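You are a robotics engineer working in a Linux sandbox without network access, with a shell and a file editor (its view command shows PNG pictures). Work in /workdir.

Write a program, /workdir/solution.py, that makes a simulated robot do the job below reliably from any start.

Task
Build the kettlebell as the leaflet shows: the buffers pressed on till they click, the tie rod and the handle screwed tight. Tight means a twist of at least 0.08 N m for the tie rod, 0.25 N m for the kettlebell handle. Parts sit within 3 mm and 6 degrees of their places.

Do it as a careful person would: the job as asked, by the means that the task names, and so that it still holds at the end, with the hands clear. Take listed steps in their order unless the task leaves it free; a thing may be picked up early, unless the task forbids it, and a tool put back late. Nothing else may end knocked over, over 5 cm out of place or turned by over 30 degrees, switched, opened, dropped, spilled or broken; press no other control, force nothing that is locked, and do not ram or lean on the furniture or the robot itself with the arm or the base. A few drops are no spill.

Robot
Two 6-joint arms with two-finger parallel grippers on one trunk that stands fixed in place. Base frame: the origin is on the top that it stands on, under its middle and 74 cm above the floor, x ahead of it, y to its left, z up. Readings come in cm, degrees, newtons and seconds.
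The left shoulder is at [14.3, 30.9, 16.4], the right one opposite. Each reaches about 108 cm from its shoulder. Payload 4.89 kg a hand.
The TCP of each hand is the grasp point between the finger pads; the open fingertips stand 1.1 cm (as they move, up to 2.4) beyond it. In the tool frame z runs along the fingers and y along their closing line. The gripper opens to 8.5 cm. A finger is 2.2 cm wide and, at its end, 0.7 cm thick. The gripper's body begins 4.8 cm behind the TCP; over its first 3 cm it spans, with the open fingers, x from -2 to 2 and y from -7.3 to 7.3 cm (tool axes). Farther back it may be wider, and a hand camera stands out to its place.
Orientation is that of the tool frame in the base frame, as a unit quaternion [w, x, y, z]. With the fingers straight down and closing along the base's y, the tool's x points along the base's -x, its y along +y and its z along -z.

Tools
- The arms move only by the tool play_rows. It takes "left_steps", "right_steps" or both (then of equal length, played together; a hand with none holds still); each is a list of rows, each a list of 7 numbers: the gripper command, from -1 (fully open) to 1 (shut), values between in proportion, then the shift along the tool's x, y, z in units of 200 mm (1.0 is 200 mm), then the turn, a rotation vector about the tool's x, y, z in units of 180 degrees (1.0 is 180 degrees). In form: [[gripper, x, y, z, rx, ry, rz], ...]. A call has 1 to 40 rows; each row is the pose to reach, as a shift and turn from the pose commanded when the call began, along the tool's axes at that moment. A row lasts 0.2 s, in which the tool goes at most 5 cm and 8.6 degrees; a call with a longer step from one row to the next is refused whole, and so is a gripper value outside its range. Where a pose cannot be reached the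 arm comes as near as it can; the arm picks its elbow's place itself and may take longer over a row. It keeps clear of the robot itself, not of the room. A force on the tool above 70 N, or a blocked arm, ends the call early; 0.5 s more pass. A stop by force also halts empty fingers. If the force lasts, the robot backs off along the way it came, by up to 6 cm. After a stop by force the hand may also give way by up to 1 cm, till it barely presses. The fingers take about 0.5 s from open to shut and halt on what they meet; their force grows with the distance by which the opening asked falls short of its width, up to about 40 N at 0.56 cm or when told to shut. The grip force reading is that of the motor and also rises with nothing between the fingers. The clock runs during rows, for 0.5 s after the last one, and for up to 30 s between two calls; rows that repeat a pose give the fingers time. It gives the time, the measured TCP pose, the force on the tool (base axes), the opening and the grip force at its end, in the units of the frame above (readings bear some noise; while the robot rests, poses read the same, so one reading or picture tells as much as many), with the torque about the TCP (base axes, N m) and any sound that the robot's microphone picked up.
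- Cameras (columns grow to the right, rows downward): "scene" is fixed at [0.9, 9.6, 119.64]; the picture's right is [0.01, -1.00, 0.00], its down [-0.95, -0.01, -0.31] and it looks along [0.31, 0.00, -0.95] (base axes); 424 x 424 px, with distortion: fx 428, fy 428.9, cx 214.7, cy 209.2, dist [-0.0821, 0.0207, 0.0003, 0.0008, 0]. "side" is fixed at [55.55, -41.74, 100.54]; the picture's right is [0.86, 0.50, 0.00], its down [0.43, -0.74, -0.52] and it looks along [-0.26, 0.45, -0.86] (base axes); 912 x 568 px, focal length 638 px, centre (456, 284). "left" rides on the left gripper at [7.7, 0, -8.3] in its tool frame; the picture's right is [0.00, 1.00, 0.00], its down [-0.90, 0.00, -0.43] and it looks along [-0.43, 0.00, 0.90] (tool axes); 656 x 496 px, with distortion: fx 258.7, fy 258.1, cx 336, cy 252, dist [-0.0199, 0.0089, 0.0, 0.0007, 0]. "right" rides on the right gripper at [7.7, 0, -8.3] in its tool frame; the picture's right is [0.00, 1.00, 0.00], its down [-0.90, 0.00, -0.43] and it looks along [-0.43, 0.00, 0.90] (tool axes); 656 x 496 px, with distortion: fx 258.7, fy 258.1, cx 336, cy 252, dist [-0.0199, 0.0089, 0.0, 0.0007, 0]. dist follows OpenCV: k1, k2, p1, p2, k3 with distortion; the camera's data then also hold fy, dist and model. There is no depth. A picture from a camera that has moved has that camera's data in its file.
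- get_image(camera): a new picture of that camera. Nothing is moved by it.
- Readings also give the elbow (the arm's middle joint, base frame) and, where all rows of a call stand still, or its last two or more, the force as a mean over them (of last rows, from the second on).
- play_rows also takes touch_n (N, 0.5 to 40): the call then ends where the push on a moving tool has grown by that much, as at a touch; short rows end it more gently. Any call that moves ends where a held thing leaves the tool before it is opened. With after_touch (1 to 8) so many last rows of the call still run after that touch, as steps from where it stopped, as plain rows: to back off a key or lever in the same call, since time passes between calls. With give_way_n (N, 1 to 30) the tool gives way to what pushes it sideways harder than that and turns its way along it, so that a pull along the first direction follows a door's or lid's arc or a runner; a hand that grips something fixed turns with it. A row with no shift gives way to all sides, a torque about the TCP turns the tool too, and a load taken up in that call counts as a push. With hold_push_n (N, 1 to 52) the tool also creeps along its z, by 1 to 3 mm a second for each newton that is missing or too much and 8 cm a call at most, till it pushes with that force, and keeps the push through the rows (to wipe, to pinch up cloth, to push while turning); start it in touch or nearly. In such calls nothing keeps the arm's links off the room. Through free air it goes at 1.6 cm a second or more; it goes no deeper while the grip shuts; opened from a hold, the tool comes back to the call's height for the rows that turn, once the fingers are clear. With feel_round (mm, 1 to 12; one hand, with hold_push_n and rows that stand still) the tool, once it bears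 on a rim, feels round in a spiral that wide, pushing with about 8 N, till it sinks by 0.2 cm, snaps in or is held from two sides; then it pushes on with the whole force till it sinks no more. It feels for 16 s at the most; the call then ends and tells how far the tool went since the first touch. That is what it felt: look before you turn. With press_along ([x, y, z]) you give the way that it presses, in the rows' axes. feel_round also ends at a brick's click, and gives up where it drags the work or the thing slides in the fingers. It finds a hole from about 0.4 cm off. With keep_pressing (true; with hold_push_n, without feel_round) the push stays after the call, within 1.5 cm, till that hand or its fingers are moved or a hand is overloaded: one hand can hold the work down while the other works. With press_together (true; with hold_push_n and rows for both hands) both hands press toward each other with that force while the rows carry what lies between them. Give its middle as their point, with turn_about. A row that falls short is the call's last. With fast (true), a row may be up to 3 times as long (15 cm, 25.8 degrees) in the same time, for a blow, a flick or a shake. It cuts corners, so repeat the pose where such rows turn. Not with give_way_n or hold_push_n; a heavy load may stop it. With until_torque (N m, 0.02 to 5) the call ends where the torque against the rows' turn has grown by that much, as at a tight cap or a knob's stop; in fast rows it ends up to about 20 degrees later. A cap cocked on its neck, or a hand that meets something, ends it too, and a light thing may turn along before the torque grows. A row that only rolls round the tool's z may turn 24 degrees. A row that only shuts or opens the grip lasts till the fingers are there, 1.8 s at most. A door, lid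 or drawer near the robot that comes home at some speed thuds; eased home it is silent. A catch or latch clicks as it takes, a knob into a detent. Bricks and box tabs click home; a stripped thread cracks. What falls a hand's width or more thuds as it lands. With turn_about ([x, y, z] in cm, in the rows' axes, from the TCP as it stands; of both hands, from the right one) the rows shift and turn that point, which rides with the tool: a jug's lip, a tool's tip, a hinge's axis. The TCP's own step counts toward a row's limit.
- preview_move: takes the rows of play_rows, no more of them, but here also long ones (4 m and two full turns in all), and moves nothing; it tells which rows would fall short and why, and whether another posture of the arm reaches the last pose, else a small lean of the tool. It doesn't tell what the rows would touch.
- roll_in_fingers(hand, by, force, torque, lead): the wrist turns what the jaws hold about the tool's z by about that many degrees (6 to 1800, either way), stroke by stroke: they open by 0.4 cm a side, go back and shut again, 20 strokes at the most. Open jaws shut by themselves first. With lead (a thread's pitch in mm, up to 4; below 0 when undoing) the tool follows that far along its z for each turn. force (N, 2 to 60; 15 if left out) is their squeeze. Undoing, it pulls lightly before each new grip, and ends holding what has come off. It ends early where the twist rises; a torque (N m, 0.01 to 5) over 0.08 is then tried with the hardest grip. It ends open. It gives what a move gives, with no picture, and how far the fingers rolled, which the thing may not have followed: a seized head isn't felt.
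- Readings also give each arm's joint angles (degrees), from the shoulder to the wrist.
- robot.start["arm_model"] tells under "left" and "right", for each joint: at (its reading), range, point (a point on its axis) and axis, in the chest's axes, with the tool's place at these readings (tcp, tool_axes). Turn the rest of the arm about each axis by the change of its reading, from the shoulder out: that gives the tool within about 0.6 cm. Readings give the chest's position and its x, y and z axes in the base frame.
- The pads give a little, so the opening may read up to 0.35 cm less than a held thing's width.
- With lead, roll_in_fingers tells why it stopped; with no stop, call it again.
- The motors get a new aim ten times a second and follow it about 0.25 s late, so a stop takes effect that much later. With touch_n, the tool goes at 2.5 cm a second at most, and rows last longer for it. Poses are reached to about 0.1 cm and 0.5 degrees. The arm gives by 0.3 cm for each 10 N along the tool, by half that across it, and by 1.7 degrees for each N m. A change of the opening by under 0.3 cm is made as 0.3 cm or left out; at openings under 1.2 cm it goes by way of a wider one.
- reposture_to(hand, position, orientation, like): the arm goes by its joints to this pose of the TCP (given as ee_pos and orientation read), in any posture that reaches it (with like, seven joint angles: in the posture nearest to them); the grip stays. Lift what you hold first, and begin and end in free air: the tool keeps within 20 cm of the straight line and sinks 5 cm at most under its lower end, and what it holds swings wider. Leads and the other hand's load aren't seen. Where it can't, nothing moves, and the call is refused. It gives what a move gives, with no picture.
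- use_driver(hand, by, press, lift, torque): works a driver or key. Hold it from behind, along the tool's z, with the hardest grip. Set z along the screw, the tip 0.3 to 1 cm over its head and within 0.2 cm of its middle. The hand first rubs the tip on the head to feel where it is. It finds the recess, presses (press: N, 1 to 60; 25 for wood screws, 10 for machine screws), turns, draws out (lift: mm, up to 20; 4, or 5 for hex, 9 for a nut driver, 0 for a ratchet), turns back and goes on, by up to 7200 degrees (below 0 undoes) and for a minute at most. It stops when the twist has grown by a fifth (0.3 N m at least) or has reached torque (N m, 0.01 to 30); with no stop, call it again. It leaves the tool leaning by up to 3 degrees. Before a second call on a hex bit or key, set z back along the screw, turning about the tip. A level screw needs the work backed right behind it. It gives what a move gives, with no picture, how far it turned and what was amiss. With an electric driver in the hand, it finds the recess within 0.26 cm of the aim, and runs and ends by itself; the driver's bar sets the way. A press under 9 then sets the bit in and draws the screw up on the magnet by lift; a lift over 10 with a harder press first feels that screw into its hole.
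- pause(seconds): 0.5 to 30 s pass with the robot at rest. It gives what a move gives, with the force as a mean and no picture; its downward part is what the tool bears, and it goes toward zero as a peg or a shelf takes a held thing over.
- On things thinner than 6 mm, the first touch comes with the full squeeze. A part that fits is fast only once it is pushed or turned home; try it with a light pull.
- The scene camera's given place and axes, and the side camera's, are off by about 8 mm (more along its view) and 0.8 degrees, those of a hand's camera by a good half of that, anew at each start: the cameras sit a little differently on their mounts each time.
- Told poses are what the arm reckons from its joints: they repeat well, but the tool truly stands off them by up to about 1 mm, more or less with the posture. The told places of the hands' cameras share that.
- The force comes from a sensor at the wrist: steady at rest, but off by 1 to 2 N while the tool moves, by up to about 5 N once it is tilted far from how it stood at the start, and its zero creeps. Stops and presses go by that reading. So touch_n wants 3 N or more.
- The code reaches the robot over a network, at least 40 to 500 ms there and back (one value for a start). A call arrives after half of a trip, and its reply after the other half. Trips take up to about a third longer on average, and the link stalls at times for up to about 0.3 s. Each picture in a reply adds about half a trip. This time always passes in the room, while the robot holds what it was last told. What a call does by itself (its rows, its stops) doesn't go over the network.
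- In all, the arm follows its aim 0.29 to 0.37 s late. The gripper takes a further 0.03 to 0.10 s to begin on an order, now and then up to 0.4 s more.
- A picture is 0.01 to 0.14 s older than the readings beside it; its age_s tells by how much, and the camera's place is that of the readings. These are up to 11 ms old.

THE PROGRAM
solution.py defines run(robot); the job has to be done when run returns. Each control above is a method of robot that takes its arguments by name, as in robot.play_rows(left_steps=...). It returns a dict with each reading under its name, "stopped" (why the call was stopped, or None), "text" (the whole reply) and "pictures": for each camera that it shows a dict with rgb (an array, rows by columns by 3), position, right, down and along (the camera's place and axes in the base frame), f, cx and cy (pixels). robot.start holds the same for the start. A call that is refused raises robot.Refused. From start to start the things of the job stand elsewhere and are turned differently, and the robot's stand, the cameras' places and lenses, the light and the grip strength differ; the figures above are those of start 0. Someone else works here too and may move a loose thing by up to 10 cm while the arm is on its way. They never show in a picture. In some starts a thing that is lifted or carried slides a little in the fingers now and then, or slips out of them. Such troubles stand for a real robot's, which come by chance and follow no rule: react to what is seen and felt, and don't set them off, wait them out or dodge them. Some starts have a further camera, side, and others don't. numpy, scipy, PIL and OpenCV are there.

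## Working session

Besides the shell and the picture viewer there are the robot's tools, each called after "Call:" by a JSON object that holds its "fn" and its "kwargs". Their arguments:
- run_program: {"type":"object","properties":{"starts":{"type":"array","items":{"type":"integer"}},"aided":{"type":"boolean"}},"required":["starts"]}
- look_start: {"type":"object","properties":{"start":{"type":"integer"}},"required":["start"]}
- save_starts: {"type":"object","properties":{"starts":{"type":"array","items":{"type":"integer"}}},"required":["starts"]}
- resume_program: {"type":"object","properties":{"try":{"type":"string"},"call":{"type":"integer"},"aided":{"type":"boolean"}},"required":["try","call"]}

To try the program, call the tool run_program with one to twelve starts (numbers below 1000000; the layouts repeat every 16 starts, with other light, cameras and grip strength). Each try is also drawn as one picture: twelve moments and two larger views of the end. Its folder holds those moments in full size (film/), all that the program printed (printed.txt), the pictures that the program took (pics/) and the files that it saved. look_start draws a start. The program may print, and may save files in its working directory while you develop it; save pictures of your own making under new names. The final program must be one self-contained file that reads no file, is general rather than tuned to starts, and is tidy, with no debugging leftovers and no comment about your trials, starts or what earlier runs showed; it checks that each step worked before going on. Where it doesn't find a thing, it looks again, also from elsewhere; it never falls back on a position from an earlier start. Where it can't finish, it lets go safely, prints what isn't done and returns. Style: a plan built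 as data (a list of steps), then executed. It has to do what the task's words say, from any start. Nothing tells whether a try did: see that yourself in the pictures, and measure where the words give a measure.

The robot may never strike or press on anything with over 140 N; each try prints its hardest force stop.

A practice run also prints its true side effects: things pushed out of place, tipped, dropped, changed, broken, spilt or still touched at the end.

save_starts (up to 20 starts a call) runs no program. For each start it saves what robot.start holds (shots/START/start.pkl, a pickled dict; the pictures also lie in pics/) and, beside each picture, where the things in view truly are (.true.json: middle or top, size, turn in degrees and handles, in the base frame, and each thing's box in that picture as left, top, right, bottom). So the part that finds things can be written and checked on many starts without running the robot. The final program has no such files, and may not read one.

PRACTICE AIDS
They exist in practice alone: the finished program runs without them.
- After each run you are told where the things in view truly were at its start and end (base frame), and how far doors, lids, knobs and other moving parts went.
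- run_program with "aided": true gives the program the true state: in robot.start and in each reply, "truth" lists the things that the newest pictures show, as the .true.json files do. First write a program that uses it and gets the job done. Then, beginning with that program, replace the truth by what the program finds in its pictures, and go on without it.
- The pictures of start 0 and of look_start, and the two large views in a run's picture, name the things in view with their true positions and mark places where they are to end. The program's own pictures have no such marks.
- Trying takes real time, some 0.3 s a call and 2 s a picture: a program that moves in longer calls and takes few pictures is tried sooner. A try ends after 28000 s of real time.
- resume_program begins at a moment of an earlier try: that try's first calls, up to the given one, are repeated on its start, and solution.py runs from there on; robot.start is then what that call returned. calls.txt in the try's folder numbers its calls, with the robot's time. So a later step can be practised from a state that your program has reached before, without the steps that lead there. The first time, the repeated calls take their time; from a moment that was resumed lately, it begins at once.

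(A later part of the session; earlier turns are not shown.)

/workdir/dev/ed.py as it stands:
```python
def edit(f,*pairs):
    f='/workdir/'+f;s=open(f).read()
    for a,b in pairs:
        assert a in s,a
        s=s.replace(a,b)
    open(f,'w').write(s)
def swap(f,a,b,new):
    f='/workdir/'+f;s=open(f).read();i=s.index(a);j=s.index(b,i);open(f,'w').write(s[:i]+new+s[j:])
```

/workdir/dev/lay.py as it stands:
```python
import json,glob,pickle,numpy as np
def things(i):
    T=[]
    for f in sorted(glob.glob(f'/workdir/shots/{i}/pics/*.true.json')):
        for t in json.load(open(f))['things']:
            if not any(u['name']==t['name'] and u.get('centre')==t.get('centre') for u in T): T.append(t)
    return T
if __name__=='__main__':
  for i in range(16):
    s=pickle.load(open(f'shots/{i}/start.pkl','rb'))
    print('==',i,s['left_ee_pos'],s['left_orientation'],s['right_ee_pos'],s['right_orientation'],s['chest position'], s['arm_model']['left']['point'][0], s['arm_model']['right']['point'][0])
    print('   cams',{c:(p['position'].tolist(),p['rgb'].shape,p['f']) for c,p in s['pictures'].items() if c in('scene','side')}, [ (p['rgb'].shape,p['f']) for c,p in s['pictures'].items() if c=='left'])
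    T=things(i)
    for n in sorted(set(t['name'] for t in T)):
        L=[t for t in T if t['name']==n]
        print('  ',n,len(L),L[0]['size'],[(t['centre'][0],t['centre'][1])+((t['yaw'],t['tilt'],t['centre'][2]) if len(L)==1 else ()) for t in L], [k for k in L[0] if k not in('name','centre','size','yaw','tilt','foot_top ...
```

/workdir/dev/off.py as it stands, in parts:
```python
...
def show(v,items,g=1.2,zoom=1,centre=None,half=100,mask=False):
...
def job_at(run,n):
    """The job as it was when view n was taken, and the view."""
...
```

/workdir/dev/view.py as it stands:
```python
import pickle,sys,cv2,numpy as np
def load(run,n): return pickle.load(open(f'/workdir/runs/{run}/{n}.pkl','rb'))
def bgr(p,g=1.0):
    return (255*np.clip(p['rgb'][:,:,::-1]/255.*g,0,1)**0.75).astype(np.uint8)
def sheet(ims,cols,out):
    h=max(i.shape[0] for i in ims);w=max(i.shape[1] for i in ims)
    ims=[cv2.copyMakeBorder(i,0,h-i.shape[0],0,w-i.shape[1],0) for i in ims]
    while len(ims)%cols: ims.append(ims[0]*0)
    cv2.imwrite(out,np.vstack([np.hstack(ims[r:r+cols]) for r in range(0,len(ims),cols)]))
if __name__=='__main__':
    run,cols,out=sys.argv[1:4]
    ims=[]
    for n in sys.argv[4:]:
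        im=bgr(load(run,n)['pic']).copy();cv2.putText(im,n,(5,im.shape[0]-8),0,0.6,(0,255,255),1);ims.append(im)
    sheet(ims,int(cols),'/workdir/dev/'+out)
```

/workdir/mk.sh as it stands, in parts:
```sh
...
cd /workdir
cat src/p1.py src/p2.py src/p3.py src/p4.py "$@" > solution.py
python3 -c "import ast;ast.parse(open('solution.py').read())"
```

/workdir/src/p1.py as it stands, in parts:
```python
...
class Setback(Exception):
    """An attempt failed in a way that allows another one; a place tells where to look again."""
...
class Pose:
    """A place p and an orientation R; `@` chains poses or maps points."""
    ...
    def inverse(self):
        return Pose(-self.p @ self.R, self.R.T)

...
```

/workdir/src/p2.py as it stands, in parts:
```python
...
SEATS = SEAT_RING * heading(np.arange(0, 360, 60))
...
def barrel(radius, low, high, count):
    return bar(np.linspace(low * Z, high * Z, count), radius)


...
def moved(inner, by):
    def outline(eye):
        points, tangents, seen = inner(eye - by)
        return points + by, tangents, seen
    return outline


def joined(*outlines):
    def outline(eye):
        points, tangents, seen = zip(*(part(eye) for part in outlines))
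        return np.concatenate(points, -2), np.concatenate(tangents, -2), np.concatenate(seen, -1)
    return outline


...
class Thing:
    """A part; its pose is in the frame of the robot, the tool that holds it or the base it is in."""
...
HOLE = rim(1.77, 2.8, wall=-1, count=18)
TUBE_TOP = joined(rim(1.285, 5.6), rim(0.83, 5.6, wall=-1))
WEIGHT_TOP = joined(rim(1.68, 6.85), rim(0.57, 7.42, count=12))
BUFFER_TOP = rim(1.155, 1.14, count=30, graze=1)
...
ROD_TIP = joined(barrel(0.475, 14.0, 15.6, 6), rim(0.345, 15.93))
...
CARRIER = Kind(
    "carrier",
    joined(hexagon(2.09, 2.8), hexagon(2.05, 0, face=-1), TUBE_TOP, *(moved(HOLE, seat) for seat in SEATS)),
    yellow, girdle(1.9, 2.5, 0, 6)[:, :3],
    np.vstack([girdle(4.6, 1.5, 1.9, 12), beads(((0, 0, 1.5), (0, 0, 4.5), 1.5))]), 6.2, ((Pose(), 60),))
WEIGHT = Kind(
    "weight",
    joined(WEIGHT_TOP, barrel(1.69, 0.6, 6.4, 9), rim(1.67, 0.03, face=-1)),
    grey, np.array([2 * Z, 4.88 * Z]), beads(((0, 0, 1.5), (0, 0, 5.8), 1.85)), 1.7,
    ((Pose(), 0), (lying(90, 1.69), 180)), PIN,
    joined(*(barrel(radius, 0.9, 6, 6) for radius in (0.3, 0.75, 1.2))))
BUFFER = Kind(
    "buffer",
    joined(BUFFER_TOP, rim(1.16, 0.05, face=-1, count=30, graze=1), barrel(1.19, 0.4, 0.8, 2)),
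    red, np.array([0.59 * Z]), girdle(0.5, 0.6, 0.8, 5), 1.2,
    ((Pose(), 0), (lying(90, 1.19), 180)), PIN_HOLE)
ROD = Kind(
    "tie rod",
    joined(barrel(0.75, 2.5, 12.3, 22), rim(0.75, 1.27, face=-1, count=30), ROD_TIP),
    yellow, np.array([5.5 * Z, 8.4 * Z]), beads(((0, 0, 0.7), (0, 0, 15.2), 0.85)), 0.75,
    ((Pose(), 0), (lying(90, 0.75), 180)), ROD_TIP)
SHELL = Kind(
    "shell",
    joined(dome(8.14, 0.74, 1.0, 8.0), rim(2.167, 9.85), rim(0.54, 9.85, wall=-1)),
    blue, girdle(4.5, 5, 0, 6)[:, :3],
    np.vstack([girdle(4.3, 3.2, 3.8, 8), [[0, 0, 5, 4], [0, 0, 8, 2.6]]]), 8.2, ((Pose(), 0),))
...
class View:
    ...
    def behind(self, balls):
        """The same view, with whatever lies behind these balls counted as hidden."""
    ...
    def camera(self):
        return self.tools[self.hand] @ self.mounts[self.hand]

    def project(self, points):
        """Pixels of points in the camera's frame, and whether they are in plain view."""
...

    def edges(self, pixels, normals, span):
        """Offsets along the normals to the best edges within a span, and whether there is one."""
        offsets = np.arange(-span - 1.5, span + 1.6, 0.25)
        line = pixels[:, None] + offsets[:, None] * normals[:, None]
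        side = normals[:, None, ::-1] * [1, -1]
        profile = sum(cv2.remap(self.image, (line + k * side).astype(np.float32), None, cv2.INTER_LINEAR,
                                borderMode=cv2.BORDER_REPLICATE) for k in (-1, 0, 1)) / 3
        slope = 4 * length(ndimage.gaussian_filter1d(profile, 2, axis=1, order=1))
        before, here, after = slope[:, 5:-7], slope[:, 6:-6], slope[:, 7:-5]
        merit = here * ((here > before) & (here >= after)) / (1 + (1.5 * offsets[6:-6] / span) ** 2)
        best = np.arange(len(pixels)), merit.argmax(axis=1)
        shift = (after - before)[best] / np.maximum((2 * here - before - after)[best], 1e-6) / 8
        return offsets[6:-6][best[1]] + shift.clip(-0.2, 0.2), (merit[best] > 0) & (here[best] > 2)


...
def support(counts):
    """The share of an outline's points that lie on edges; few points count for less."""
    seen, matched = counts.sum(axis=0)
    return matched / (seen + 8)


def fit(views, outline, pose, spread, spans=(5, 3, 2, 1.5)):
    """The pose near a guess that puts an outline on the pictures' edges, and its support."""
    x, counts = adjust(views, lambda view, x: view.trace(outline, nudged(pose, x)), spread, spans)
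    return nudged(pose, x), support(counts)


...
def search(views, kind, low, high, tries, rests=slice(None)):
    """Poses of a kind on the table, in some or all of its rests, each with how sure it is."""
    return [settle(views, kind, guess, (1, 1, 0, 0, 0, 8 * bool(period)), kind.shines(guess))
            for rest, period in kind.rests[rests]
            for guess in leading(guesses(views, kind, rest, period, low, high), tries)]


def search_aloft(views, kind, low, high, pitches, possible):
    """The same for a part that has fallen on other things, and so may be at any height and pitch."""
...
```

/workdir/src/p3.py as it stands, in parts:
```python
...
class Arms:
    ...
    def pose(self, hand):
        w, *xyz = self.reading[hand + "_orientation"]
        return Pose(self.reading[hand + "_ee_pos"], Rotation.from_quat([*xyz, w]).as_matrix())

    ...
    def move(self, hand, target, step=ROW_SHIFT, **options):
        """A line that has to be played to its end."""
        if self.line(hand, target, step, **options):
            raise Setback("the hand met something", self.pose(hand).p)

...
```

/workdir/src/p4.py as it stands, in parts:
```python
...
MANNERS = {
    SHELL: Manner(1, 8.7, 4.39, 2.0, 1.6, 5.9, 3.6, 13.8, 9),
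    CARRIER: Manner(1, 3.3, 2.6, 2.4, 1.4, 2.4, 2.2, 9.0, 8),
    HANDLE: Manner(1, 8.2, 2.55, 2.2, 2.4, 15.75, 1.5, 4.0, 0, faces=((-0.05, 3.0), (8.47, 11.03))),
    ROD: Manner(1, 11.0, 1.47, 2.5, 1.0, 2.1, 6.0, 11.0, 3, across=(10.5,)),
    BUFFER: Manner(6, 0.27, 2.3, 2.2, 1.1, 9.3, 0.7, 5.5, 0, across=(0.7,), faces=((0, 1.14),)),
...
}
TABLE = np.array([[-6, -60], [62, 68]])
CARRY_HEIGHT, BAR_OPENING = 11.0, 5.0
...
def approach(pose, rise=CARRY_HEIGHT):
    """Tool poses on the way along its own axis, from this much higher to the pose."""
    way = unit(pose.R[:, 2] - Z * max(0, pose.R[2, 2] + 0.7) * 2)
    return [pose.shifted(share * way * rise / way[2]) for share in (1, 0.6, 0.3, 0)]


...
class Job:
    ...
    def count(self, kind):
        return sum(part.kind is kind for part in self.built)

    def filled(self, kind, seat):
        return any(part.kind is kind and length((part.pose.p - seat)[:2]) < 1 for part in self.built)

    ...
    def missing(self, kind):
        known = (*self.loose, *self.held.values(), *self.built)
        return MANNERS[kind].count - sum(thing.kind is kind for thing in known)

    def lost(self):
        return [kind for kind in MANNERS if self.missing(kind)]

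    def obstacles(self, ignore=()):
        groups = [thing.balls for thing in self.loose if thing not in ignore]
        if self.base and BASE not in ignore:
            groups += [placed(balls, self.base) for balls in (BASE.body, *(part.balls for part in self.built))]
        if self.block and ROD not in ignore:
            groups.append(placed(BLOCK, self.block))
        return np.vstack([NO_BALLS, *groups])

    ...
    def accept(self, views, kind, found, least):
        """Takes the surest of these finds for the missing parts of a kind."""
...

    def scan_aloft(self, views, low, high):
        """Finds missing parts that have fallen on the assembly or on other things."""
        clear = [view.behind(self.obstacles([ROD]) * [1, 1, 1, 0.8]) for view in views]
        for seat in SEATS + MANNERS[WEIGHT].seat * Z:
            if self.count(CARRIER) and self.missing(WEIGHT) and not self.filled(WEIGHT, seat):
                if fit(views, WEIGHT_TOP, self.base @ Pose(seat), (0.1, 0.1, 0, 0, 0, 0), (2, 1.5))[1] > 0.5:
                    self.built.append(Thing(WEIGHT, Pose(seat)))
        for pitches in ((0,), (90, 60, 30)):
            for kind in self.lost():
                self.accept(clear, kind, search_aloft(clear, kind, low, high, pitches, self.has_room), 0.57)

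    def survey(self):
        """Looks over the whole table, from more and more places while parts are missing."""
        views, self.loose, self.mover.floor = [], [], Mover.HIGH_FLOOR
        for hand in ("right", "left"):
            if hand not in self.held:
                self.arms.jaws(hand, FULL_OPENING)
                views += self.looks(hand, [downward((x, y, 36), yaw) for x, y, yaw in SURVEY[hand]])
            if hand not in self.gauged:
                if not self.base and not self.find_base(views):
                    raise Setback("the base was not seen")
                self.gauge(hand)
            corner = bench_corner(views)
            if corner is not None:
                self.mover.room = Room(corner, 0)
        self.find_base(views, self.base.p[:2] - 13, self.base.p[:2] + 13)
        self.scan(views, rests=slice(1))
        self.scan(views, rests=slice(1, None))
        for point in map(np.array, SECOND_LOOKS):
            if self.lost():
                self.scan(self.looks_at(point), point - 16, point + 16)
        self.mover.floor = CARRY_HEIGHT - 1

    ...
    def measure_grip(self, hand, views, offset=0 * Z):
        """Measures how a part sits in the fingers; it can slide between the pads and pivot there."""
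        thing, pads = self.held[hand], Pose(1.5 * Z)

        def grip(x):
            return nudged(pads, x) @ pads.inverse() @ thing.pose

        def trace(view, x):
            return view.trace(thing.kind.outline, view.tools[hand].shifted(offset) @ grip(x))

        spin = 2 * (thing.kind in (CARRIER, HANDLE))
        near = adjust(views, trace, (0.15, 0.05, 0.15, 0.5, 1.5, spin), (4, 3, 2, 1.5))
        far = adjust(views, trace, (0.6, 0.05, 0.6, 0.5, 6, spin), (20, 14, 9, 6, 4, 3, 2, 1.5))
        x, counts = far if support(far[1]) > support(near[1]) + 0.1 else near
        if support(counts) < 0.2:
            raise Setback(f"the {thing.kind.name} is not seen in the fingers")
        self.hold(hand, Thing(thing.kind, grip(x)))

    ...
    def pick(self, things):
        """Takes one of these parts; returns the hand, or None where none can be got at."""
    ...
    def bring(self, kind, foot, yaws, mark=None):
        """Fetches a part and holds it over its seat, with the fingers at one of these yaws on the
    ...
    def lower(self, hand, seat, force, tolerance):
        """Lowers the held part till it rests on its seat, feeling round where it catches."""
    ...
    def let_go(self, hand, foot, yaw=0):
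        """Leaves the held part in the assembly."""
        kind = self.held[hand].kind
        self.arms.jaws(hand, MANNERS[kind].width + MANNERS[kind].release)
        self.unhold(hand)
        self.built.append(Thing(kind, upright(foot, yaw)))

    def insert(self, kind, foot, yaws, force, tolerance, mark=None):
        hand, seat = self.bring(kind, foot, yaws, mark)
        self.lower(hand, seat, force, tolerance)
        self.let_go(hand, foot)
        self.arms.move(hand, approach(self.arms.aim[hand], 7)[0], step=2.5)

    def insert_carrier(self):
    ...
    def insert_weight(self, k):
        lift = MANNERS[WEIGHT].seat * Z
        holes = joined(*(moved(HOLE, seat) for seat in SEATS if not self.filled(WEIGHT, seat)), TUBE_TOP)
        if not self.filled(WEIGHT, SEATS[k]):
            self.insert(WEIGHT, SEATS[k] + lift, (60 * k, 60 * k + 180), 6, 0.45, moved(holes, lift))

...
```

```bash
cd /workdir && cut -c1-190 runs/023_start2/log.txt | sed -n 14,90p; cd dev; python3 view.py 023_start2 2 a.png v3 v4
```

```text
    #7 t618 R 2r  [14.19  5.74 13.64] y74.8 l0.1 w4.52 F[0.1 0.2 0.7] T[-0.01  0.04  0.03]  
    #8 t623 R 7r {'touch_n': 5} [14.21  5.82  2.66] y74.8 l0.1 w4.52 F[0.8 0.8 0.6] T[-0.08  0.15  0.03]  
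    #9 LOOK v2 right
    settle [-0.01 -0.    0.  ] 0.79
    #10 t625 R 2r  [14.21  5.83  2.68] y75.1 l0.1 w2.08 F[1.  0.5 0.7] T[-0.04  0.18  0.01]  
    #11 t628 R 6r  [14.17  5.74 13.64] y75.1 l0.2 w1.72 F[ 0.8 -0.3  0.4] T[0.09 0.12 0.01]  
  #12 t630 R 7r  [30.92 -8.66 17.49] y117.2 l0.2 w1.72 F[-0.5  0.4  0. ] T[-0.02 -0.05  0.01]  
  #14 LOOK v3 right
  > refind_base v3
    adjust x[ 0.03 -0.05  0.    0.    0.    0.12] sup 0.81 n[287 238]
    =  <[34.65 -6.92  0.  ] yaw 27.3 lean 0.0> (0.0s)
  adjust x[-0.02  0.01  0.    0.    0.    0.  ] sup 0.64 n[37 29]
  > measure_grip right [v3]
    adjust x[ 0.01 -0.    0.02 -0.   -0.    0.  ] sup 0.23 n[14  5]
    adjust x[ 0.45 -0.01 -0.44  0.01 -0.8   0.  ] sup 0.17 n[15  4]
    =  buffer<[0.06 0.   2.7 ] yaw -104.9 lean 179.9> (0.0s)
  #15 t631 R 2r  [31.01 -8.76 17.48] y117.2 l0.2 w1.72 F[ 0.   0.7 -0.2] T[-0.09  0.05  0.  ]  
  = [right, <[30.99 -8.79  9.3 ] yaw 42.2 lean 0.0>]  (0.6s)
> lower right <[30.99 -8.79  9.3 ] yaw 42.2 lean 0.0> 4 0.42
  #16 t634 R 4r {'touch_n': 8} [31.   -8.74 13.27] y117.2 l0.2 w1.72 F[ 1.   0.7 -0.1] T[-0.04  0.15  0.03]  
  #17 LOOK v4 right
  > measure_grip right [v4]
    adjust x[-0.11  0.01  0.02 -0.02  0.02  0.  ] sup 0.35 n[15  8]
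    adjust x[-0.09  0.02 -0.33 -0.02 -0.55  0.  ] sup 0.33 n[13  7]
    =  buffer<[-0.06  0.01  2.72] yaw -104.9 lean 179.9> (0.0s)
  #18 t636 R 2r  [31.07 -8.86 13.39] y117.2 l0.3 w1.72 F[0.8 0.5 0. ] T[-0.05  0.13  0.01]  
  #19 t637 R 7r {'touch_n': 4} [31.02 -8.83 12.18] y117.2 l0.3 w1.72 F[ 0.2 -0.1  3.6] T[0.01 0.01 0.01] stopped in row 5 (right hand): the force on the tool changed by as muc 
  =  height 0.16 (0.1s)
> press right 28
  #20 t639 R 4r  [31.08 -8.74 12.17] y117.2 l0.6 w1.77 F[-2.4 -1.2 19.3] T[0.   0.06 0.01]  
  #21 t640 R 3r  [31.17 -8.77 12.1 ] y117.2 l0.5 w1.79 F[-0.6 -1.2 23.9] T[0.01 0.02 0.  ]  
  #22 t642 R 3r  [31.16 -8.77 12.09] y117.2 l0.7 w1.79 F[ 0.3 -3.  31. ] T[0.   0.01 0.03]  
  #23 t643 R 2r  [31.18 -8.76 12.1 ] y117.2 l0.5 w1.72 F[-3.8 -3.4 39.9] T[-0.05  0.18  0.01]  
  #24 t644 R 2r  [30.96 -8.82 12.18] y117.2 l0.1 w1.72 F[0.2 0.1 0.8] T[0.02 0.06 0.02]  
> let_go right [-4.1  0.   9.3]
  #25 t645 R 2r  [30.98 -8.82 12.19] y117.2 l0.1 w3.43 F[0.7 0.1 0. ] T[0.03 0.12 0.03]  
#26 t647 R 4r  [31.04 -8.86 19.21] y117.2 l0.1 w3.43 F[1.1 0.2 0.1] T[ 0.    0.17 -0.01]  
#27 t648 R 2r  [31.04 -8.86 19.21] y117.2 l0.1 w0.0 F[0.9 0.4 0.3] T[-0.04  0.15 -0.01]  
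#28 t649 R 3r  [30.95 -8.83 14.44] y117.2 l0.1 w0.0 F[ 0.5 -0.1  0.5] T[0.05 0.07 0.01]  
#29 t653 R 12r {'touch_n': 4} [30.98 -8.76 12.41] y117.2 l0.1 w0.0 F[0.2 0.8 0.8] T[-0.06  0.05  0.  ]  
> press right 54
  #30 t654 R 4r  [30.99 -8.74 12.27] y117.2 l0.1 w0.0 F[-3.2 -2.1 16.9] T[-0.09  0.15  0.  ]  
  #31 t656 R 3r  [31.   -8.76 12.26] y117.2 l0.2 w0.0 F[-5.2 -1.6 24.3] T[-0.14  0.21 -0.01]  
  #32 t657 R 3r  [31.02 -8.75 12.26] y117.2 l0.2 w0.0 F[-6.7 -2.5 32.3] T[-0.14  0.26  0.01]  
  #33 t658 R 2r  [31.   -8.73 12.26] y117.2 l0.3 w0.0 F[-7.1 -4.  40. ] T[-0.21  0.25  0.02]  
  #34 t659 R 3r  [31.03 -8.74 12.26] y117.2 l0.4 w0.0 F[-8.7 -4.3 45.7] T[-0.18  0.29  0.01]  
  #35 t660 R 2r  [31.02 -8.72 12.26] y117.2 l0.4 w0.0 F[-9.6 -6.  55.3] T[-0.26  0.29  0.01]  
  #36 t662 R 2r  [30.98 -8.84 12.39] y117.2 l0.2 w0.0 F[0.7 0.4 0.4] T[-0.02  0.11  0.  ]  
#37 t663 R 4r  [30.97 -8.81 19.39] y117.2 l0.2 w0.0 F[0.6 1.  0.1] T[-0.1   0.1  -0.01]  
===== g () call 37
> withdraw 
  #38 t664 R 2r  [30.97 -8.81 19.38] y117.2 l0.2 w1.48 F[ 0.3  0.8 -0.2] T[-0.08  0.08 -0.02]  
  #39 t666 R 4r  [30.99 -8.76 31.42] y117.2 l0.2 w1.48 F[ 0.4  0.6 -0.3] T[-0.06  0.06 -0.01]  
```

View /workdir/dev/a.png

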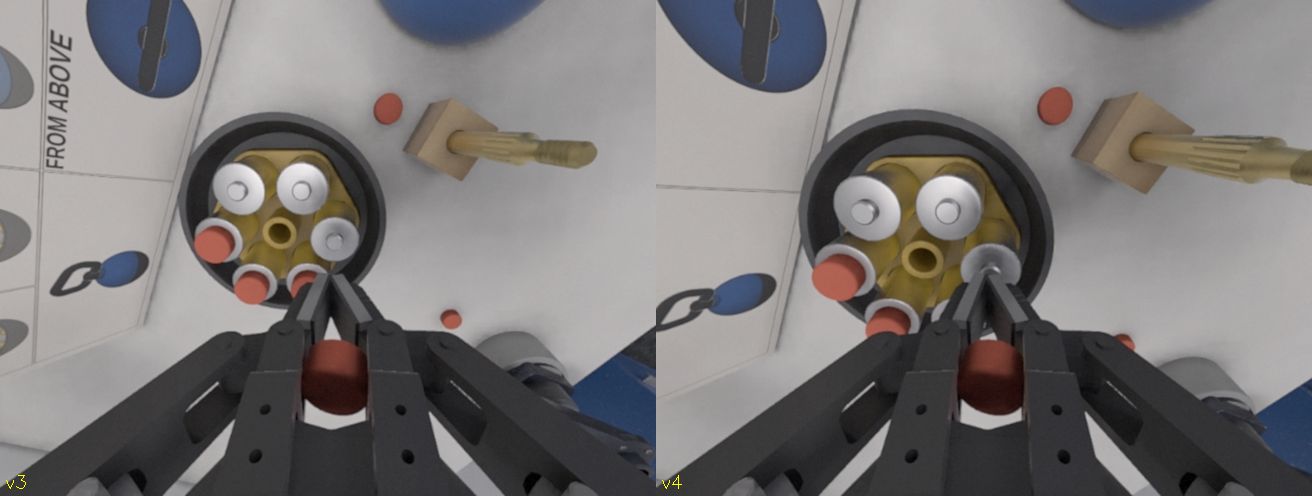

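```bash
cd /workdir && cat > dev/sup.py <<'EOF'
import re,glob,sys,collections
S=collections.defaultdict(list)
for f in sorted(sum((glob.glob(f'/workdir/runs/{r}*/log.txt') for r in sys.argv[1:]),[])):
    L=[l.strip() for l in open(f)]
    for i,l in enumerate(L):
        if l.startswith('> measure_grip') and L[i+3].startswith('='):
            s=[float(re.search(r'sup (\S+)',x)[1]) for x in L[i+1:i+3]];S['grip '+re.search(r'=\s+([a-z ]+)<',L[i+3])[1]].append(s[1] if s[1]>s[0]+.1 else s[0])
        if l.startswith('> refind ') and L[i+2].startswith('settle'): S['refind '+re.search(r'(left|right) ([a-z ]+)<',l)[2]].append(float(L[i+2].split()[-1]));k=re.search(r'(left|right) ([a-z ]+)<',l)[2]
        if l.startswith('settle') and not L[i-2].startswith('> refind'): S['low '+k].append(float(l.split()[-1]))
        if l.startswith('> refind_base'): S['base'].append(float(re.search(r'sup (\S+)',L[i+1])[1]))
for k,v in sorted(S.items()): v=sorted(v);print(k,len(v),v[:9],'med',v[len(v)//2])
EOF
python3 dev/sup.py 022 023
```

```text
base 66 [0.72, 0.74, 0.77, 0.78, 0.78, 0.79, 0.79, 0.8, 0.8] med 0.84
grip buffer 76 [0.23, 0.35, 0.39, 0.4, 0.42, 0.46, 0.46, 0.46, 0.46] med 0.62
grip carrier 9 [0.78, 0.8, 0.8, 0.81, 0.82, 0.84, 0.86, 0.87, 0.87] med 0.82
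grip handle 4 [0.51, 0.65, 0.68, 0.7] med 0.68
grip shell 6 [0.78, 0.78, 0.79, 0.8, 0.84, 0.89] med 0.8
grip tie rod 6 [0.59, 0.69, 0.72, 0.8, 0.81, 0.83] med 0.8
grip weight 48 [0.52, 0.61, 0.61, 0.62, 0.63, 0.63, 0.63, 0.64, 0.65] med 0.7
low buffer 38 [0.07, 0.12, 0.52, 0.67, 0.71, 0.71, 0.74, 0.74, 0.76] med 0.81
low carrier 4 [0.76, 0.81, 0.84, 0.88] med 0.84
low handle 3 [0.67, 0.69, 0.8] med 0.69
low shell 3 [0.58, 0.71, 0.82] med 0.71
low tie rod 4 [0.47, 0.51, 0.53, 0.61] med 0.53
low weight 36 [0.02, 0.41, 0.46, 0.51, 0.53, 0.55, 0.57, 0.57, 0.57] med 0.65
refind buffer 39 [0.07, 0.81, 0.81, 0.81, 0.81, 0.81, 0.81, 0.81, 0.81] med 0.81
refind carrier 4 [0.85, 0.88, 0.89, 0.9] med 0.89
refind handle 3 [0.87, 0.9, 0.95] med 0.9
refind shell 3 [0.88, 0.93, 0.94] med 0.93
refind tie rod 4 [0.58, 0.62, 0.67, 0.72] med 0.67
refind weight 38 [0.4, 0.4, 0.42, 0.44, 0.45, 0.46, 0.47, 0.47, 0.51] med 0.63
```

```bash
cd /workdir/dev && cat > _e.py <<'EOF'
from ed import *
edit('src/p2.py',('''    def edges(self, pixels''','''    def shows(self, tint, point):
        """Whether the picture has this colour at a point."""
        return tint(*self.pick(self.image, self.project(self.camera.inverse() @ point)[0]), self.white)

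    def edges(self, pixels'''))
edit('src/p4.py',
('''        if support(counts) < 0.2:
            raise Setback(f"the {thing.kind.name} is not seen in the fingers")
''','''        middle = self.arms.pose(hand) @ grip(x) @ thing.kind.middle
        if support(counts) < 0.28 or thing.kind is BUFFER and not views[0].shows(red, middle):
            raise Setback(f"the {thing.kind.name} is not seen at the fingertips")
'''))
swap('src/p4.py','    def scan_aloft','    def survey','''    def claim_seats(self, views):
        """Counts a missing part as built in where it has fallen right into its seat."""
        kind = next((kind for kind in TOPS if self.count(kind) < MANNERS[kind].count), BUFFER)
        for place in () if kind is BUFFER else SEATS if kind is WEIGHT else [0 * Z]:
            seat = Pose(place + MANNERS[kind].seat * Z)
            if self.missing(kind) and not self.filled(kind, place):
                if fit(views, TOPS[kind], self.base @ seat, (0.1, 0.1, 0, 0, 0, 0), (2, 1.5))[1] > 0.5:
                    self.built.append(Thing(kind, seat))

    def scan_aloft(self, views, low, high):
        """Finds missing parts that have fallen on the assembly or on other things."""
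        clear = [view.behind(self.obstacles([ROD]) * [1, 1, 1, 0.8]) for view in views]
        self.claim_seats(views)
        for pitches, kind in itertools.product(((0,), (90, 60, 30)), self.lost()):
            if self.missing(kind):
                self.accept(clear, kind, search_aloft(clear, kind, low, high, pitches, self.has_room), 0.57)

''')
edit('src/p4.py',
('''TABLE = np''','''TOPS = {CARRIER: joined(TUBE_TOP, *(moved(HOLE, seat) for seat in SEATS)), WEIGHT: WEIGHT_TOP,
        BUFFER: BUFFER_TOP, ROD: joined(ROD_TIP, barrel(0.75, 9, 12.3, 8)), SHELL: SHELL.outline}
TABLE = np'''),
('''        hand, seat = self.bring(kind, foot, yaws, mark)
        self.lower(hand, seat, force, tolerance)
        self.let_go(hand, foot)
        self.arms.move(hand, approach(self.arms.aim[hand], 7)[0], step=2.5)
''','''        if not self.filled(kind, foot):
            hand, seat = self.bring(kind, foot, yaws, mark)
            self.lower(hand, seat, force, tolerance)
            self.let_go(hand, foot)
            self.arms.move(hand, approach(self.arms.aim[hand], 7)[0], step=2.5)
'''),
('''        if not self.filled(WEIGHT, SEATS[k]):
            self.insert(WEIGHT''','''        self.insert(WEIGHT'''))
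EOF
python3 _e.py; python3 resume.py 022_start2 "press_buffer \(3"; cat > v3.py <<'EOF'
from off import *
import re
ok=0
for d in sorted(glob.glob('/workdir/runs/02[23]*')):
    L=[l.strip() for l in open(d+'/log.txt')]
    for i,l in enumerate(L):
        m=re.match(r'> measure_grip (\w+) \[v(\d+)\]',l)
        if m:
            job,v=job_at(d.split('/')[-1],int(m[2]))
            if job.held[m[1]].kind is BUFFER:
                try: job.measure_grip(m[1],[v]);ok+=1
                except Setback as e: print(d,m[2],e)
print(ok)
EOF
python3 v3.py
```

```text
try 022_start2 call 332 ===== press_buffer (3,) call 332

/workdir/runs/022_start2 79 the buffer is not seen at the fingertips
/workdir/runs/022_start2 86 the buffer is not seen at the fingertips
/workdir/runs/022_start2 87 the buffer is not seen at the fingertips
/workdir/runs/022_start2 89 the buffer is not seen at the fingertips
/workdir/runs/022_start2 92 the buffer is not seen at the fingertips
/workdir/runs/022_start2 95 the buffer is not seen at the fingertips
/workdir/runs/022_start2 98 the buffer is not seen at the fingertips
/workdir/runs/022_start2 99 the buffer is not seen at the fingertips
/workdir/runs/022_start2 100 the buffer is not seen at the fingertips
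/workdir/runs/022_start2 104 the buffer is not seen at the fingertips
/workdir/runs/022_start2 105 the buffer is not seen at the fingertips
/workdir/runs/022_start2 106 the buffer is not seen at the fingertips
/workdir/runs/022_start2 107 the buffer is not seen at the fingertips
/workdir/runs/022_start2 110 the buffer is not seen at the fingertips
/workdir/runs/022_start2 111 the buffer is not seen at the fingertips
/workdir/runs/022_start2 112 the buffer is not seen at the fingertips
/workdir/runs/022_start2 118 the buffer is not seen at the fingertips
/workdir/runs/022_start2 119 the buffer is not seen at the fingertips
/workdir/runs/022_start2 122 the buffer is not seen at the fingertips
/workdir/runs/022_start2 123 the buffer is not seen at the fingertips
/workdir/runs/022_start2 125 the buffer is not seen at the fingertips
/workdir/runs/022_start2 128 the buffer is not seen at the fingertips
/workdir/runs/022_start2 129 the buffer is not seen at the fingertips
/workdir/runs/022_start2 130 the buffer is not seen at the fingertips
/workdir/runs/022_start2 131 the buffer is not seen at the fingertips
/workdir/runs/023_start2 3 the buffer is not seen at the fingertips
/workdir/runs/023_start2 4 the buffer is not seen at the fingertips
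50
```

Call:
{"fn": "resume_program", "kwargs": {"try": "022_start2", "call": 332}}

```text
start 2: the program ran to its end; ended at 1312 s after 265 calls; force stops 0; side effects: none; picture: runs/024_start2/film.png
truly, at the start (base frame, cm): kettlebell base middle [34.6, -6.9, 3.3], turned -93.0 degrees; weight carrier middle [32.8, 16.5, 2.8], turned 108.0 degrees; steel weight middle [29.1, 36.5, 3.8], turned -127.0 degrees; steel weight middle [13.9, 27.8, 3.8], turned 76.0 degrees; steel weight middle [21.3, 24.0, 3.8], turned -135.0 degrees; steel weight middle [20.1, -1.6, 3.8], turned 68.0 degrees; steel weight middle [23.0, 42.5, 3.8], turned 79.0 degrees; steel weight middle [43.9, 46.9, 3.8], turned 1.0 degrees; top shell middle [32.2, -32.0, 5.0], turned 93.0 degrees; rubber buffer middle [14.1, 5.9, 0.6], turned 112.0 degrees; rubber buffer middle [23.0, 5.8, 0.6], turned 180.0 degrees; rubber buffer middle [12.3, -13.7, 0.6], turned -140.0 degrees; rubber buffer middle [11.5, -2.4, 0.6], turned 10.0 degrees; rubber buffer middle [4.8, -23.3, 0.6], turned 127.0 degrees; rubber buffer middle [30.8, -18.6, 0.6], turned 83.0 degrees; tie rod middle [25.5, -18.5, 8.2], turned -90.0 degrees
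truly, at the end (base frame, cm): kettlebell base middle [34.6, -6.9, 3.3], turned -93.0 degrees; weight carrier middle [34.6, -6.9, 5.2], turned 88.0 degrees; steel weight middle [31.2, -4.7, 6.2], turned -65.0 degrees; steel weight middle [31.0, -8.8, 6.2], turned -47.0 degrees; steel weight middle [34.8, -2.8, 6.2], turned -133.0 degrees; steel weight middle [38.2, -5.0, 6.2], turned 8.0 degrees; steel weight middle [34.4, -11.0, 6.2], turned 67.0 degrees; steel weight middle [38.1, -9.1, 6.2], turned -12.0 degrees; top shell middle [34.6, -6.9, 10.9], turned 93.0 degrees; rubber buffer middle [38.2, -5.0, 9.9], turned -123.0 degrees; rubber buffer middle [34.8, -2.8, 9.9], turned -80.0 degrees; rubber buffer middle [31.2, -4.7, 9.9], turned -180.0 degrees; rubber buffer middle [38.1, -9.1, 9.9], turned -21.0 degrees; tie rod middle [34.6, -6.9, 9.2], turned -74.0 degrees; kettlebell handle middle [34.6, -6.9, 21.5], turned 124.0 degrees; leaflet middle [55.1, -4.4, 13.3], turned -91.0 degrees
The kettlebell is built.
calls 265 cpu 13
```

```bash
cd /workdir && python3 dev/dig.py 024 | cut -c1-200; grep -n "> take\|> put_down\|> look_round\|search \|KEYS\|! " runs/024_start2/log.txt | cut -c1-170 | head -40; tail -8 runs/024_start2/log.txt | cut -c1-170
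```

```text
## 024_start2
   press_buffer (4) #59 t718 L 2r {'hold_push_n': 8, 'feel_round': 4} [ 34.42 -10.96  12.07] y-2.3 l0.4 w2.31
       left joints allow a turn about the tool's z of: [220.0, -120.0] | the left tool went since the first touch: [0.02, 0.03, 0.0] | head pan, tilt: [-8.5, 63.0]
   press_buffer (5) #113 t834 R 2r {'hold_push_n': 8, 'feel_round': 4} [38.19 -9.12 12.08] y56.3 l0.4 w2.37
       right joints allow a turn about the tool's z of: [200.0, -140.0] | the right tool went since the first touch: [0.0, -0.08, -0.37] | head pan, tilt: [-8.5, 63.0]
   insert_rod #136 t884 L 2r {'hold_push_n': 9, 'feel_round': 4} [34.63 -7.07 21.07] y-2.6 l0.1 w1.43
       left joints allow a turn about the tool's z of: [210.0, -130.0] | the left tool went since the first touch: [0.01, -0.1, -0.17] | head pan, tilt: [-8.5, 63.0]
   insert_rod #141 t906 L 2r {'hold_push_n': 9, 'feel_round': 4} [34.52 -7.04 20.94] y-2.9 l0.6 w1.43
       left joints allow a turn about the tool's z of: [210.0, -130.0] | the left tool went since the first touch: [-0.01, -0.08, -0.14] | head pan, tilt: [-8.5, 63.0]
   close_shell #175 t1111 R 2r {'hold_push_n': 14, 'feel_round': 4} [34.65 -6.98 17.15] y-2.4 l0.3 w4.37 row 2 (right hand): it sank and bears again, or i
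       right joints allow a turn about the tool's z of: [140.0, -210.0] | the right tool went since the first touch: [0.03, -0.03, -0.51] | head pan, tilt: [-8.5, 63.0] | stopped in row 2 (right hand)
   heights 0.17 0.12 0.19 -0.00 0.07 | before click 16.4 ? ? | noway 0 | survey calls None
6:  > take right buffer<[14.18  5.83  0.  ] yaw 0.0 lean 0.0> rank 0 False
53:  > take left buffer<[11.53 -2.46  0.  ] yaw 0.0 lean 0.0> rank 30 False
67:  > put_down left []
74:  > take left buffer<[34. 10.  0.] yaw 15.3 lean 0.0> rank 0 False
123:  > take right shell<[ 32.27 -32.06   0.  ] yaw 0.0 lean 0.0> rank 0 False
135:  > put_down right [buffer<[ 30.82 -18.62   0.  ] yaw 0.0 lean 0.0>]
143:  > take right buffer<[ 30.82 -18.62   0.  ] yaw 0.0 lean 0.0> rank 30 True
157:  > put_down right []
164:  > take right buffer<[ 46. -50.   0.] yaw -75.2 lean 0.0> rank 0 False
213:  > take left tie rod<[ 25.5  -18.49   0.  ] yaw 0.0 lean 0.0> rank 0 False
275:   KEYS ['stopped', 'text', 't', 'chest position', 'chest axes', 'head pan, tilt', 'fingers rolled', 'strokes', 'pictures']
278:   KEYS ['stopped', 'text', 't', 'chest position', 'chest axes', 'head pan, tilt', 'fingers rolled', 'strokes', 'pictures']
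281:   KEYS ['stopped', 'text', 't', 'chest position', 'chest axes', 'head pan, tilt', 'fingers rolled', 'strokes', 'pictures']
288:  > take right shell<[ 38. -38.   0.] yaw -0.1 lean 0.0> rank 0 False
329:> take right handle<[ 30.13 -55.71   2.4 ] yaw -134.4 lean 96.4> rank 195 False
#259 t1303 L 2r  [34.59 -6.89 26.65] y-51.0 l0.1 w2.55 F[-0.2 -0.9  1.3] T[0.2  0.11 0.39]  
#260 t1305 L 2r  [34.59 -6.89 26.65] y-53.7 l0.1 w2.55 F[ 0.2 -0.9  1.1] T[0.19 0.11 0.43]  
#261 t1306 L 2r  [34.59 -6.9  26.65] y-56.8 l0.3 w2.55 F[-0.7 -0.6  1.6] T[0.12 0.11 0.45]  
#262 t1307 L 2r  [34.59 -6.89 26.64] y-57.5 l0.2 w4.99 F[ 0.1 -1.   0.8] T[0.13 0.02 0.01]  
#263 t1309 L 4r  [34.59 -6.9  33.67] y-57.5 l0.2 w4.99 F[ 0.4 -1.   0. ] T[0.13 0.08 0.01]  
===== withdraw () call 263
#264 t1310 L 4r  [34.55 -6.88 45.68] y-57.5 l0.2 w4.99 F[ 0.1 -0.8  0.5] T[0.09 0.02 0.02]  
#265 t1312 R 4r  [ 32.82 -35.35  46.05] y-97.3 l0.7 w4.97 F[0.9 0.2 0.5] T[ 0.02  0.15 -0.04]  
```

```bash
cd /workdir && sed -n '/===== insert_rod/,/===== screw_rod/p' runs/024_start2/log.txt | cut -c1-175 | sed -n 14,70p; for d in runs/019_start{0,3,4} runs/022_start{1,5,6}; do sed -n '/===== insert_rod/,/===== screw_rod/p' $d/log.txt | grep "touch_n.: 5\|feel_round\|=  tie rod" | tail -3| cut -c1-140; done
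```

```text
    settle [ 0.07 -0.07  0.  ] 0.61
    #126 t856 L 2r  [ 26.3  -18.54  13.49] y-0.2 l0.1 w1.48 F[ 0.5 -0.1  0.9] T[0.1  0.11 0.04]  
    #127 t858 L 6r  [ 26.26 -18.49  24.41] y-0.2 l0.1 w1.48 F[ 0.2 -0.4 -2.4] T[0.05 0.04 0.03]  
  #128 t860 L 5r  [37.54 -7.02 26.57] y-2.4 l0.4 w1.48 F[ 0.3 -0.7 -1.8] T[0.11 0.04 0.04]  
  #130 LOOK v21 left
  > refind_base v21
    adjust x[-0.01  0.03  0.    0.    0.   -0.29] sup 0.91 n[270 254]
    =  <[34.58 -6.9   0.  ] yaw 27.2 lean 0.0> (0.0s)
  adjust x[ 0.03 -0.02  0.    0.    0.    0.  ] sup 0.82 n[37 37]
  > measure_grip left [v21]
    adjust x[-0.03  0.03 -0.04 -0.31 -0.23  0.  ] sup 0.58 n[59 39]
    adjust x[ 0.8  -0.03 -0.64 -0.12  1.26  0.  ] sup 0.63 n[78 54]
    =  tie rod<[-0.13  0.13 13.45] yaw 179.8 lean 179.5> (0.0s)
  #131 t861 L 2r  [34.56 -6.95 26.54] y-2.9 l0.4 w1.48 F[ 0.8 -0.5 -1.5] T[0.06 0.12 0.04]  
  = [left, <[34.61 -6.92  2.1 ] yaw -2.6 lean 0.0>]  (0.5s)
> lower left <[34.61 -6.92  2.1 ] yaw -2.6 lean 0.0> 5 0.50
  #132 t864 L 4r {'touch_n': 8} [34.57 -6.95 22.18] y-2.9 l0.4 w1.48 F[ 0.8 -0.6 -1. ] T[0.09 0.12 0.03]  
  #133 LOOK v22 left
  > measure_grip left [v22]
    adjust x[ 0.05  0.   -0.03  0.    0.15  0.  ] sup 0.56 n[62 39]
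    adjust x[ 0.48 -0.01 -0.09  0.43  4.2   0.  ] sup 0.57 n[71 45]
    =  tie rod<[-0.05  0.13 13.42] yaw 179.8 lean 179.6> (0.0s)
  #134 t865 L 2r  [34.59 -6.95 22.1 ] y-2.9 l0.4 w1.48 F[ 0.6 -0.4 -1.2] T[0.05 0.09 0.04]  
  #135 t867 L 20r {'touch_n': 5} [34.6  -6.97 21.26] y-2.9 l0.4 w1.48 F[ 0.5 -0.4 -1.1] T[0.07 0.08 0.04] stopped in row 4 (left hand): the force on the tool changed by as muc
  #136 t884 L 2r {'hold_push_n': 9, 'feel_round': 4} [34.63 -7.07 21.07] y-2.6 l0.1 w1.43 F[1.1 2.  6.7] T[0.33 0.04 0.01]  
     TEXT left joints allow a turn about the tool's z of: [210.0, -130.0] | the left tool went since the first touch: [0.01, -0.1, -0.17] | head pan, tilt: [-8.5, 63.0]
  #137 t886 L 2r {'touch_n': 8} [34.54 -6.95 21.85] y-2.6 l0.6 w1.43 F[ 0.  -0.3 -2.5] T[0.05 0.01 0.03]  
  #138 LOOK v23 left
  > measure_grip left [v23]
    adjust x[ 0.02 -0.01  0.02 -0.16  0.3   0.  ] sup 0.40 n[60 27]
    adjust x[ 0.26 -0.   -0.17  0.32  4.49  0.  ] sup 0.45 n[66 33]
    =  tie rod<[ 0.03  0.15 13.44] yaw 179.8 lean 179.4> (0.0s)
  #139 t887 L 2r  [34.52 -6.94 22.02] y-3.2 l0.7 w1.43 F[ 0.6 -0.6 -2.2] T[0.09 0.11 0.02]  
  #140 t888 L 20r {'touch_n': 5} [34.52 -6.94 21.08] y-3.2 l0.7 w1.43 F[ 0.4 -0.3 -1.3] T[0.05 0.07 0.04] stopped in row 5 (left hand): the force on the tool changed by as muc
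  #141 t906 L 2r {'hold_push_n': 9, 'feel_round': 4} [34.52 -7.04 20.94] y-2.9 l0.6 w1.43 F[1.2 0.4 6.7] T[0.19 0.04 0.02]  
     TEXT left joints allow a turn about the tool's z of: [210.0, -130.0] | the left tool went since the first touch: [-0.01, -0.08, -0.14] | head pan, tilt: [-8.5, 63.0]
  #142 t907 L 2r {'touch_n': 8} [34.48 -6.91 21.78] y-2.9 l0.8 w1.43 F[ 0.5 -0.6 -2.3] T[0.1  0.09 0.03]  
  #143 LOOK v24 left
  > measure_grip left [v24]
    adjust x[ 0.    0.    0.04  0.02 -1.14  0.  ] sup 0.55 n[63 39]
    adjust x[ 0.78 -0.06 -0.49  0.39  0.93  0.  ] sup 0.78 n[82 70]
    =  tie rod<[ 1.01  0.01 12.95] yaw 179.8 lean 178.8> (0.0s)
  #144 t909 L 2r  [35.35 -6.94 21.57] y-2.9 l1.1 w1.43 F[-0.1 -0.8 -2. ] T[0.12 0.   0.03]  
  #145 t913 L 20r {'touch_n': 5} [35.32 -6.91 15.06] y-3.0 l1.1 w1.43 F[ 0.3 -0.6 -2.1] T[0.13 0.08 0.02] stopped in row 19 (left hand): the force on the tool changed by as mu
  =  height -0.00 (0.3s)
> let_go left [0.  0.  2.1]
  #146 t914 L 2r  [35.32 -6.91 15.06] y-3.0 l1.1 w2.47 F[ 0.3 -0.5  0.7] T[0.08 0.06 0.04]  
#147 t916 L 4r  [35.26 -6.91 22.08] y-3.0 l1.1 w2.47 F[ 0.6 -0.3 -0.3] T[0.04 0.12 0.03]  
===== screw_rod () call 147
    =  tie rod<[ 0.11 -0.07 13.41] yaw 30.2 lean 179.1> (0.0s)
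    =  tie rod<[ 0.19 -0.04 13.34] yaw 30.2 lean 179.2> (0.0s)
  #401 t766 L 20r {'touch_n': 5} [28.86  9.74 15.37] y-138.4 l0.8 w1.48 F[-0.9  0.4 -3.1] T[-0.18 -0.08  0.03] stopped in row 20 (left hand)
    =  tie rod<[-0.17  0.01 13.41] yaw -150.1 lean 179.8> (0.0s)
    =  tie rod<[-0.11  0.   13.41] yaw -150.1 lean 179.7> (0.0s)
  #541 t1192 R 20r {'touch_n': 5} [36.77 -6.73 15.33] y27.2 l0.5 w1.48 F[ 0.6 -0.4 -2.8] T[ 0.07 -0.03 -0.02] stopped in row 20 (right hand)
    =  tie rod<[ 0.05 -0.07 13.36] yaw -135.1 lean 179.4> (0.0s)
    =  tie rod<[ 0.1  -0.06 13.36] yaw -135.1 lean 179.2> (0.0s)
  #346 t787 R 20r {'touch_n': 5} [40.    8.25 15.29] y22.3 l0.8 w1.44 F[ 0.6  0.5 -2.4] T[-0.04 -0.03 -0.01] stopped in row 20 (right hand):
    =  tie rod<[-0.    0.03 13.4 ] yaw -105.0 lean 179.5> (0.0s)
    =  tie rod<[ 0.04  0.04 13.41] yaw -105.0 lean 179.4> (0.0s)
  #460 t816 L 20r {'touch_n': 5} [38.01  4.   15.35] y75.5 l0.5 w1.45 F[ 0.4  0.  -2.6] T[0.03 0.02 0.02] stopped in row 19 (left hand): the
    =  tie rod<[ 0.91 -0.08 13.1 ] yaw -165.2 lean 177.9> (0.0s)
  #381 t655 R 20r {'touch_n': 5} [35.17 -2.19 20.04] y28.5 l2.0 w1.44 F[-0.1 -0.5 -2.3] T[ 0.09 -0.05 -0.01] stopped in row 7 (right hand): 
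  #382 t663 R 2r {'hold_push_n': 9, 'feel_round': 4} [35.31 -2.26 15.38] y29.0 l2.3 w1.44 F[-0.7  1.1 -2.5] T[ 0.09 -0.11 -0.04] stopped in 
    =  tie rod<[ 0.02 -0.01 13.43] yaw -150.0 lean 179.3> (0.0s)
    =  tie rod<[ 0.13 -0.   13.37] yaw -150.0 lean 179.2> (0.0s)
  #506 t930 R 20r {'touch_n': 5} [29.47 -7.16 15.37] y29.5 l0.8 w1.48 F[ 0.3  1.  -2.3] T[-0.06 -0.08  0.02] stopped in row 19 (right hand):
```

```bash
cd /workdir/dev && cat > v4.py <<'EOF'
from off import *
ims=[]
for run,n,x in (('024',21,None),('024',21,(1.01,0.01,12.95)),('024',24,(1.01,0.01,12.95))):
    job,v=job_at(run,n);h=v.hand;t=job.held[h];pose=t.pose if x is None else Pose(x,t.pose.R)
    im=show(v,[(ROD.outline,v.tools[h]@pose)],zoom=2.6,centre=v.tools[h]@(5*Z),half=130);ims.append(im[:,150:-150])
cv2.imwrite('a.png',np.hstack(ims))
EOF
python3 v4.py
```

```text
(no output)
```

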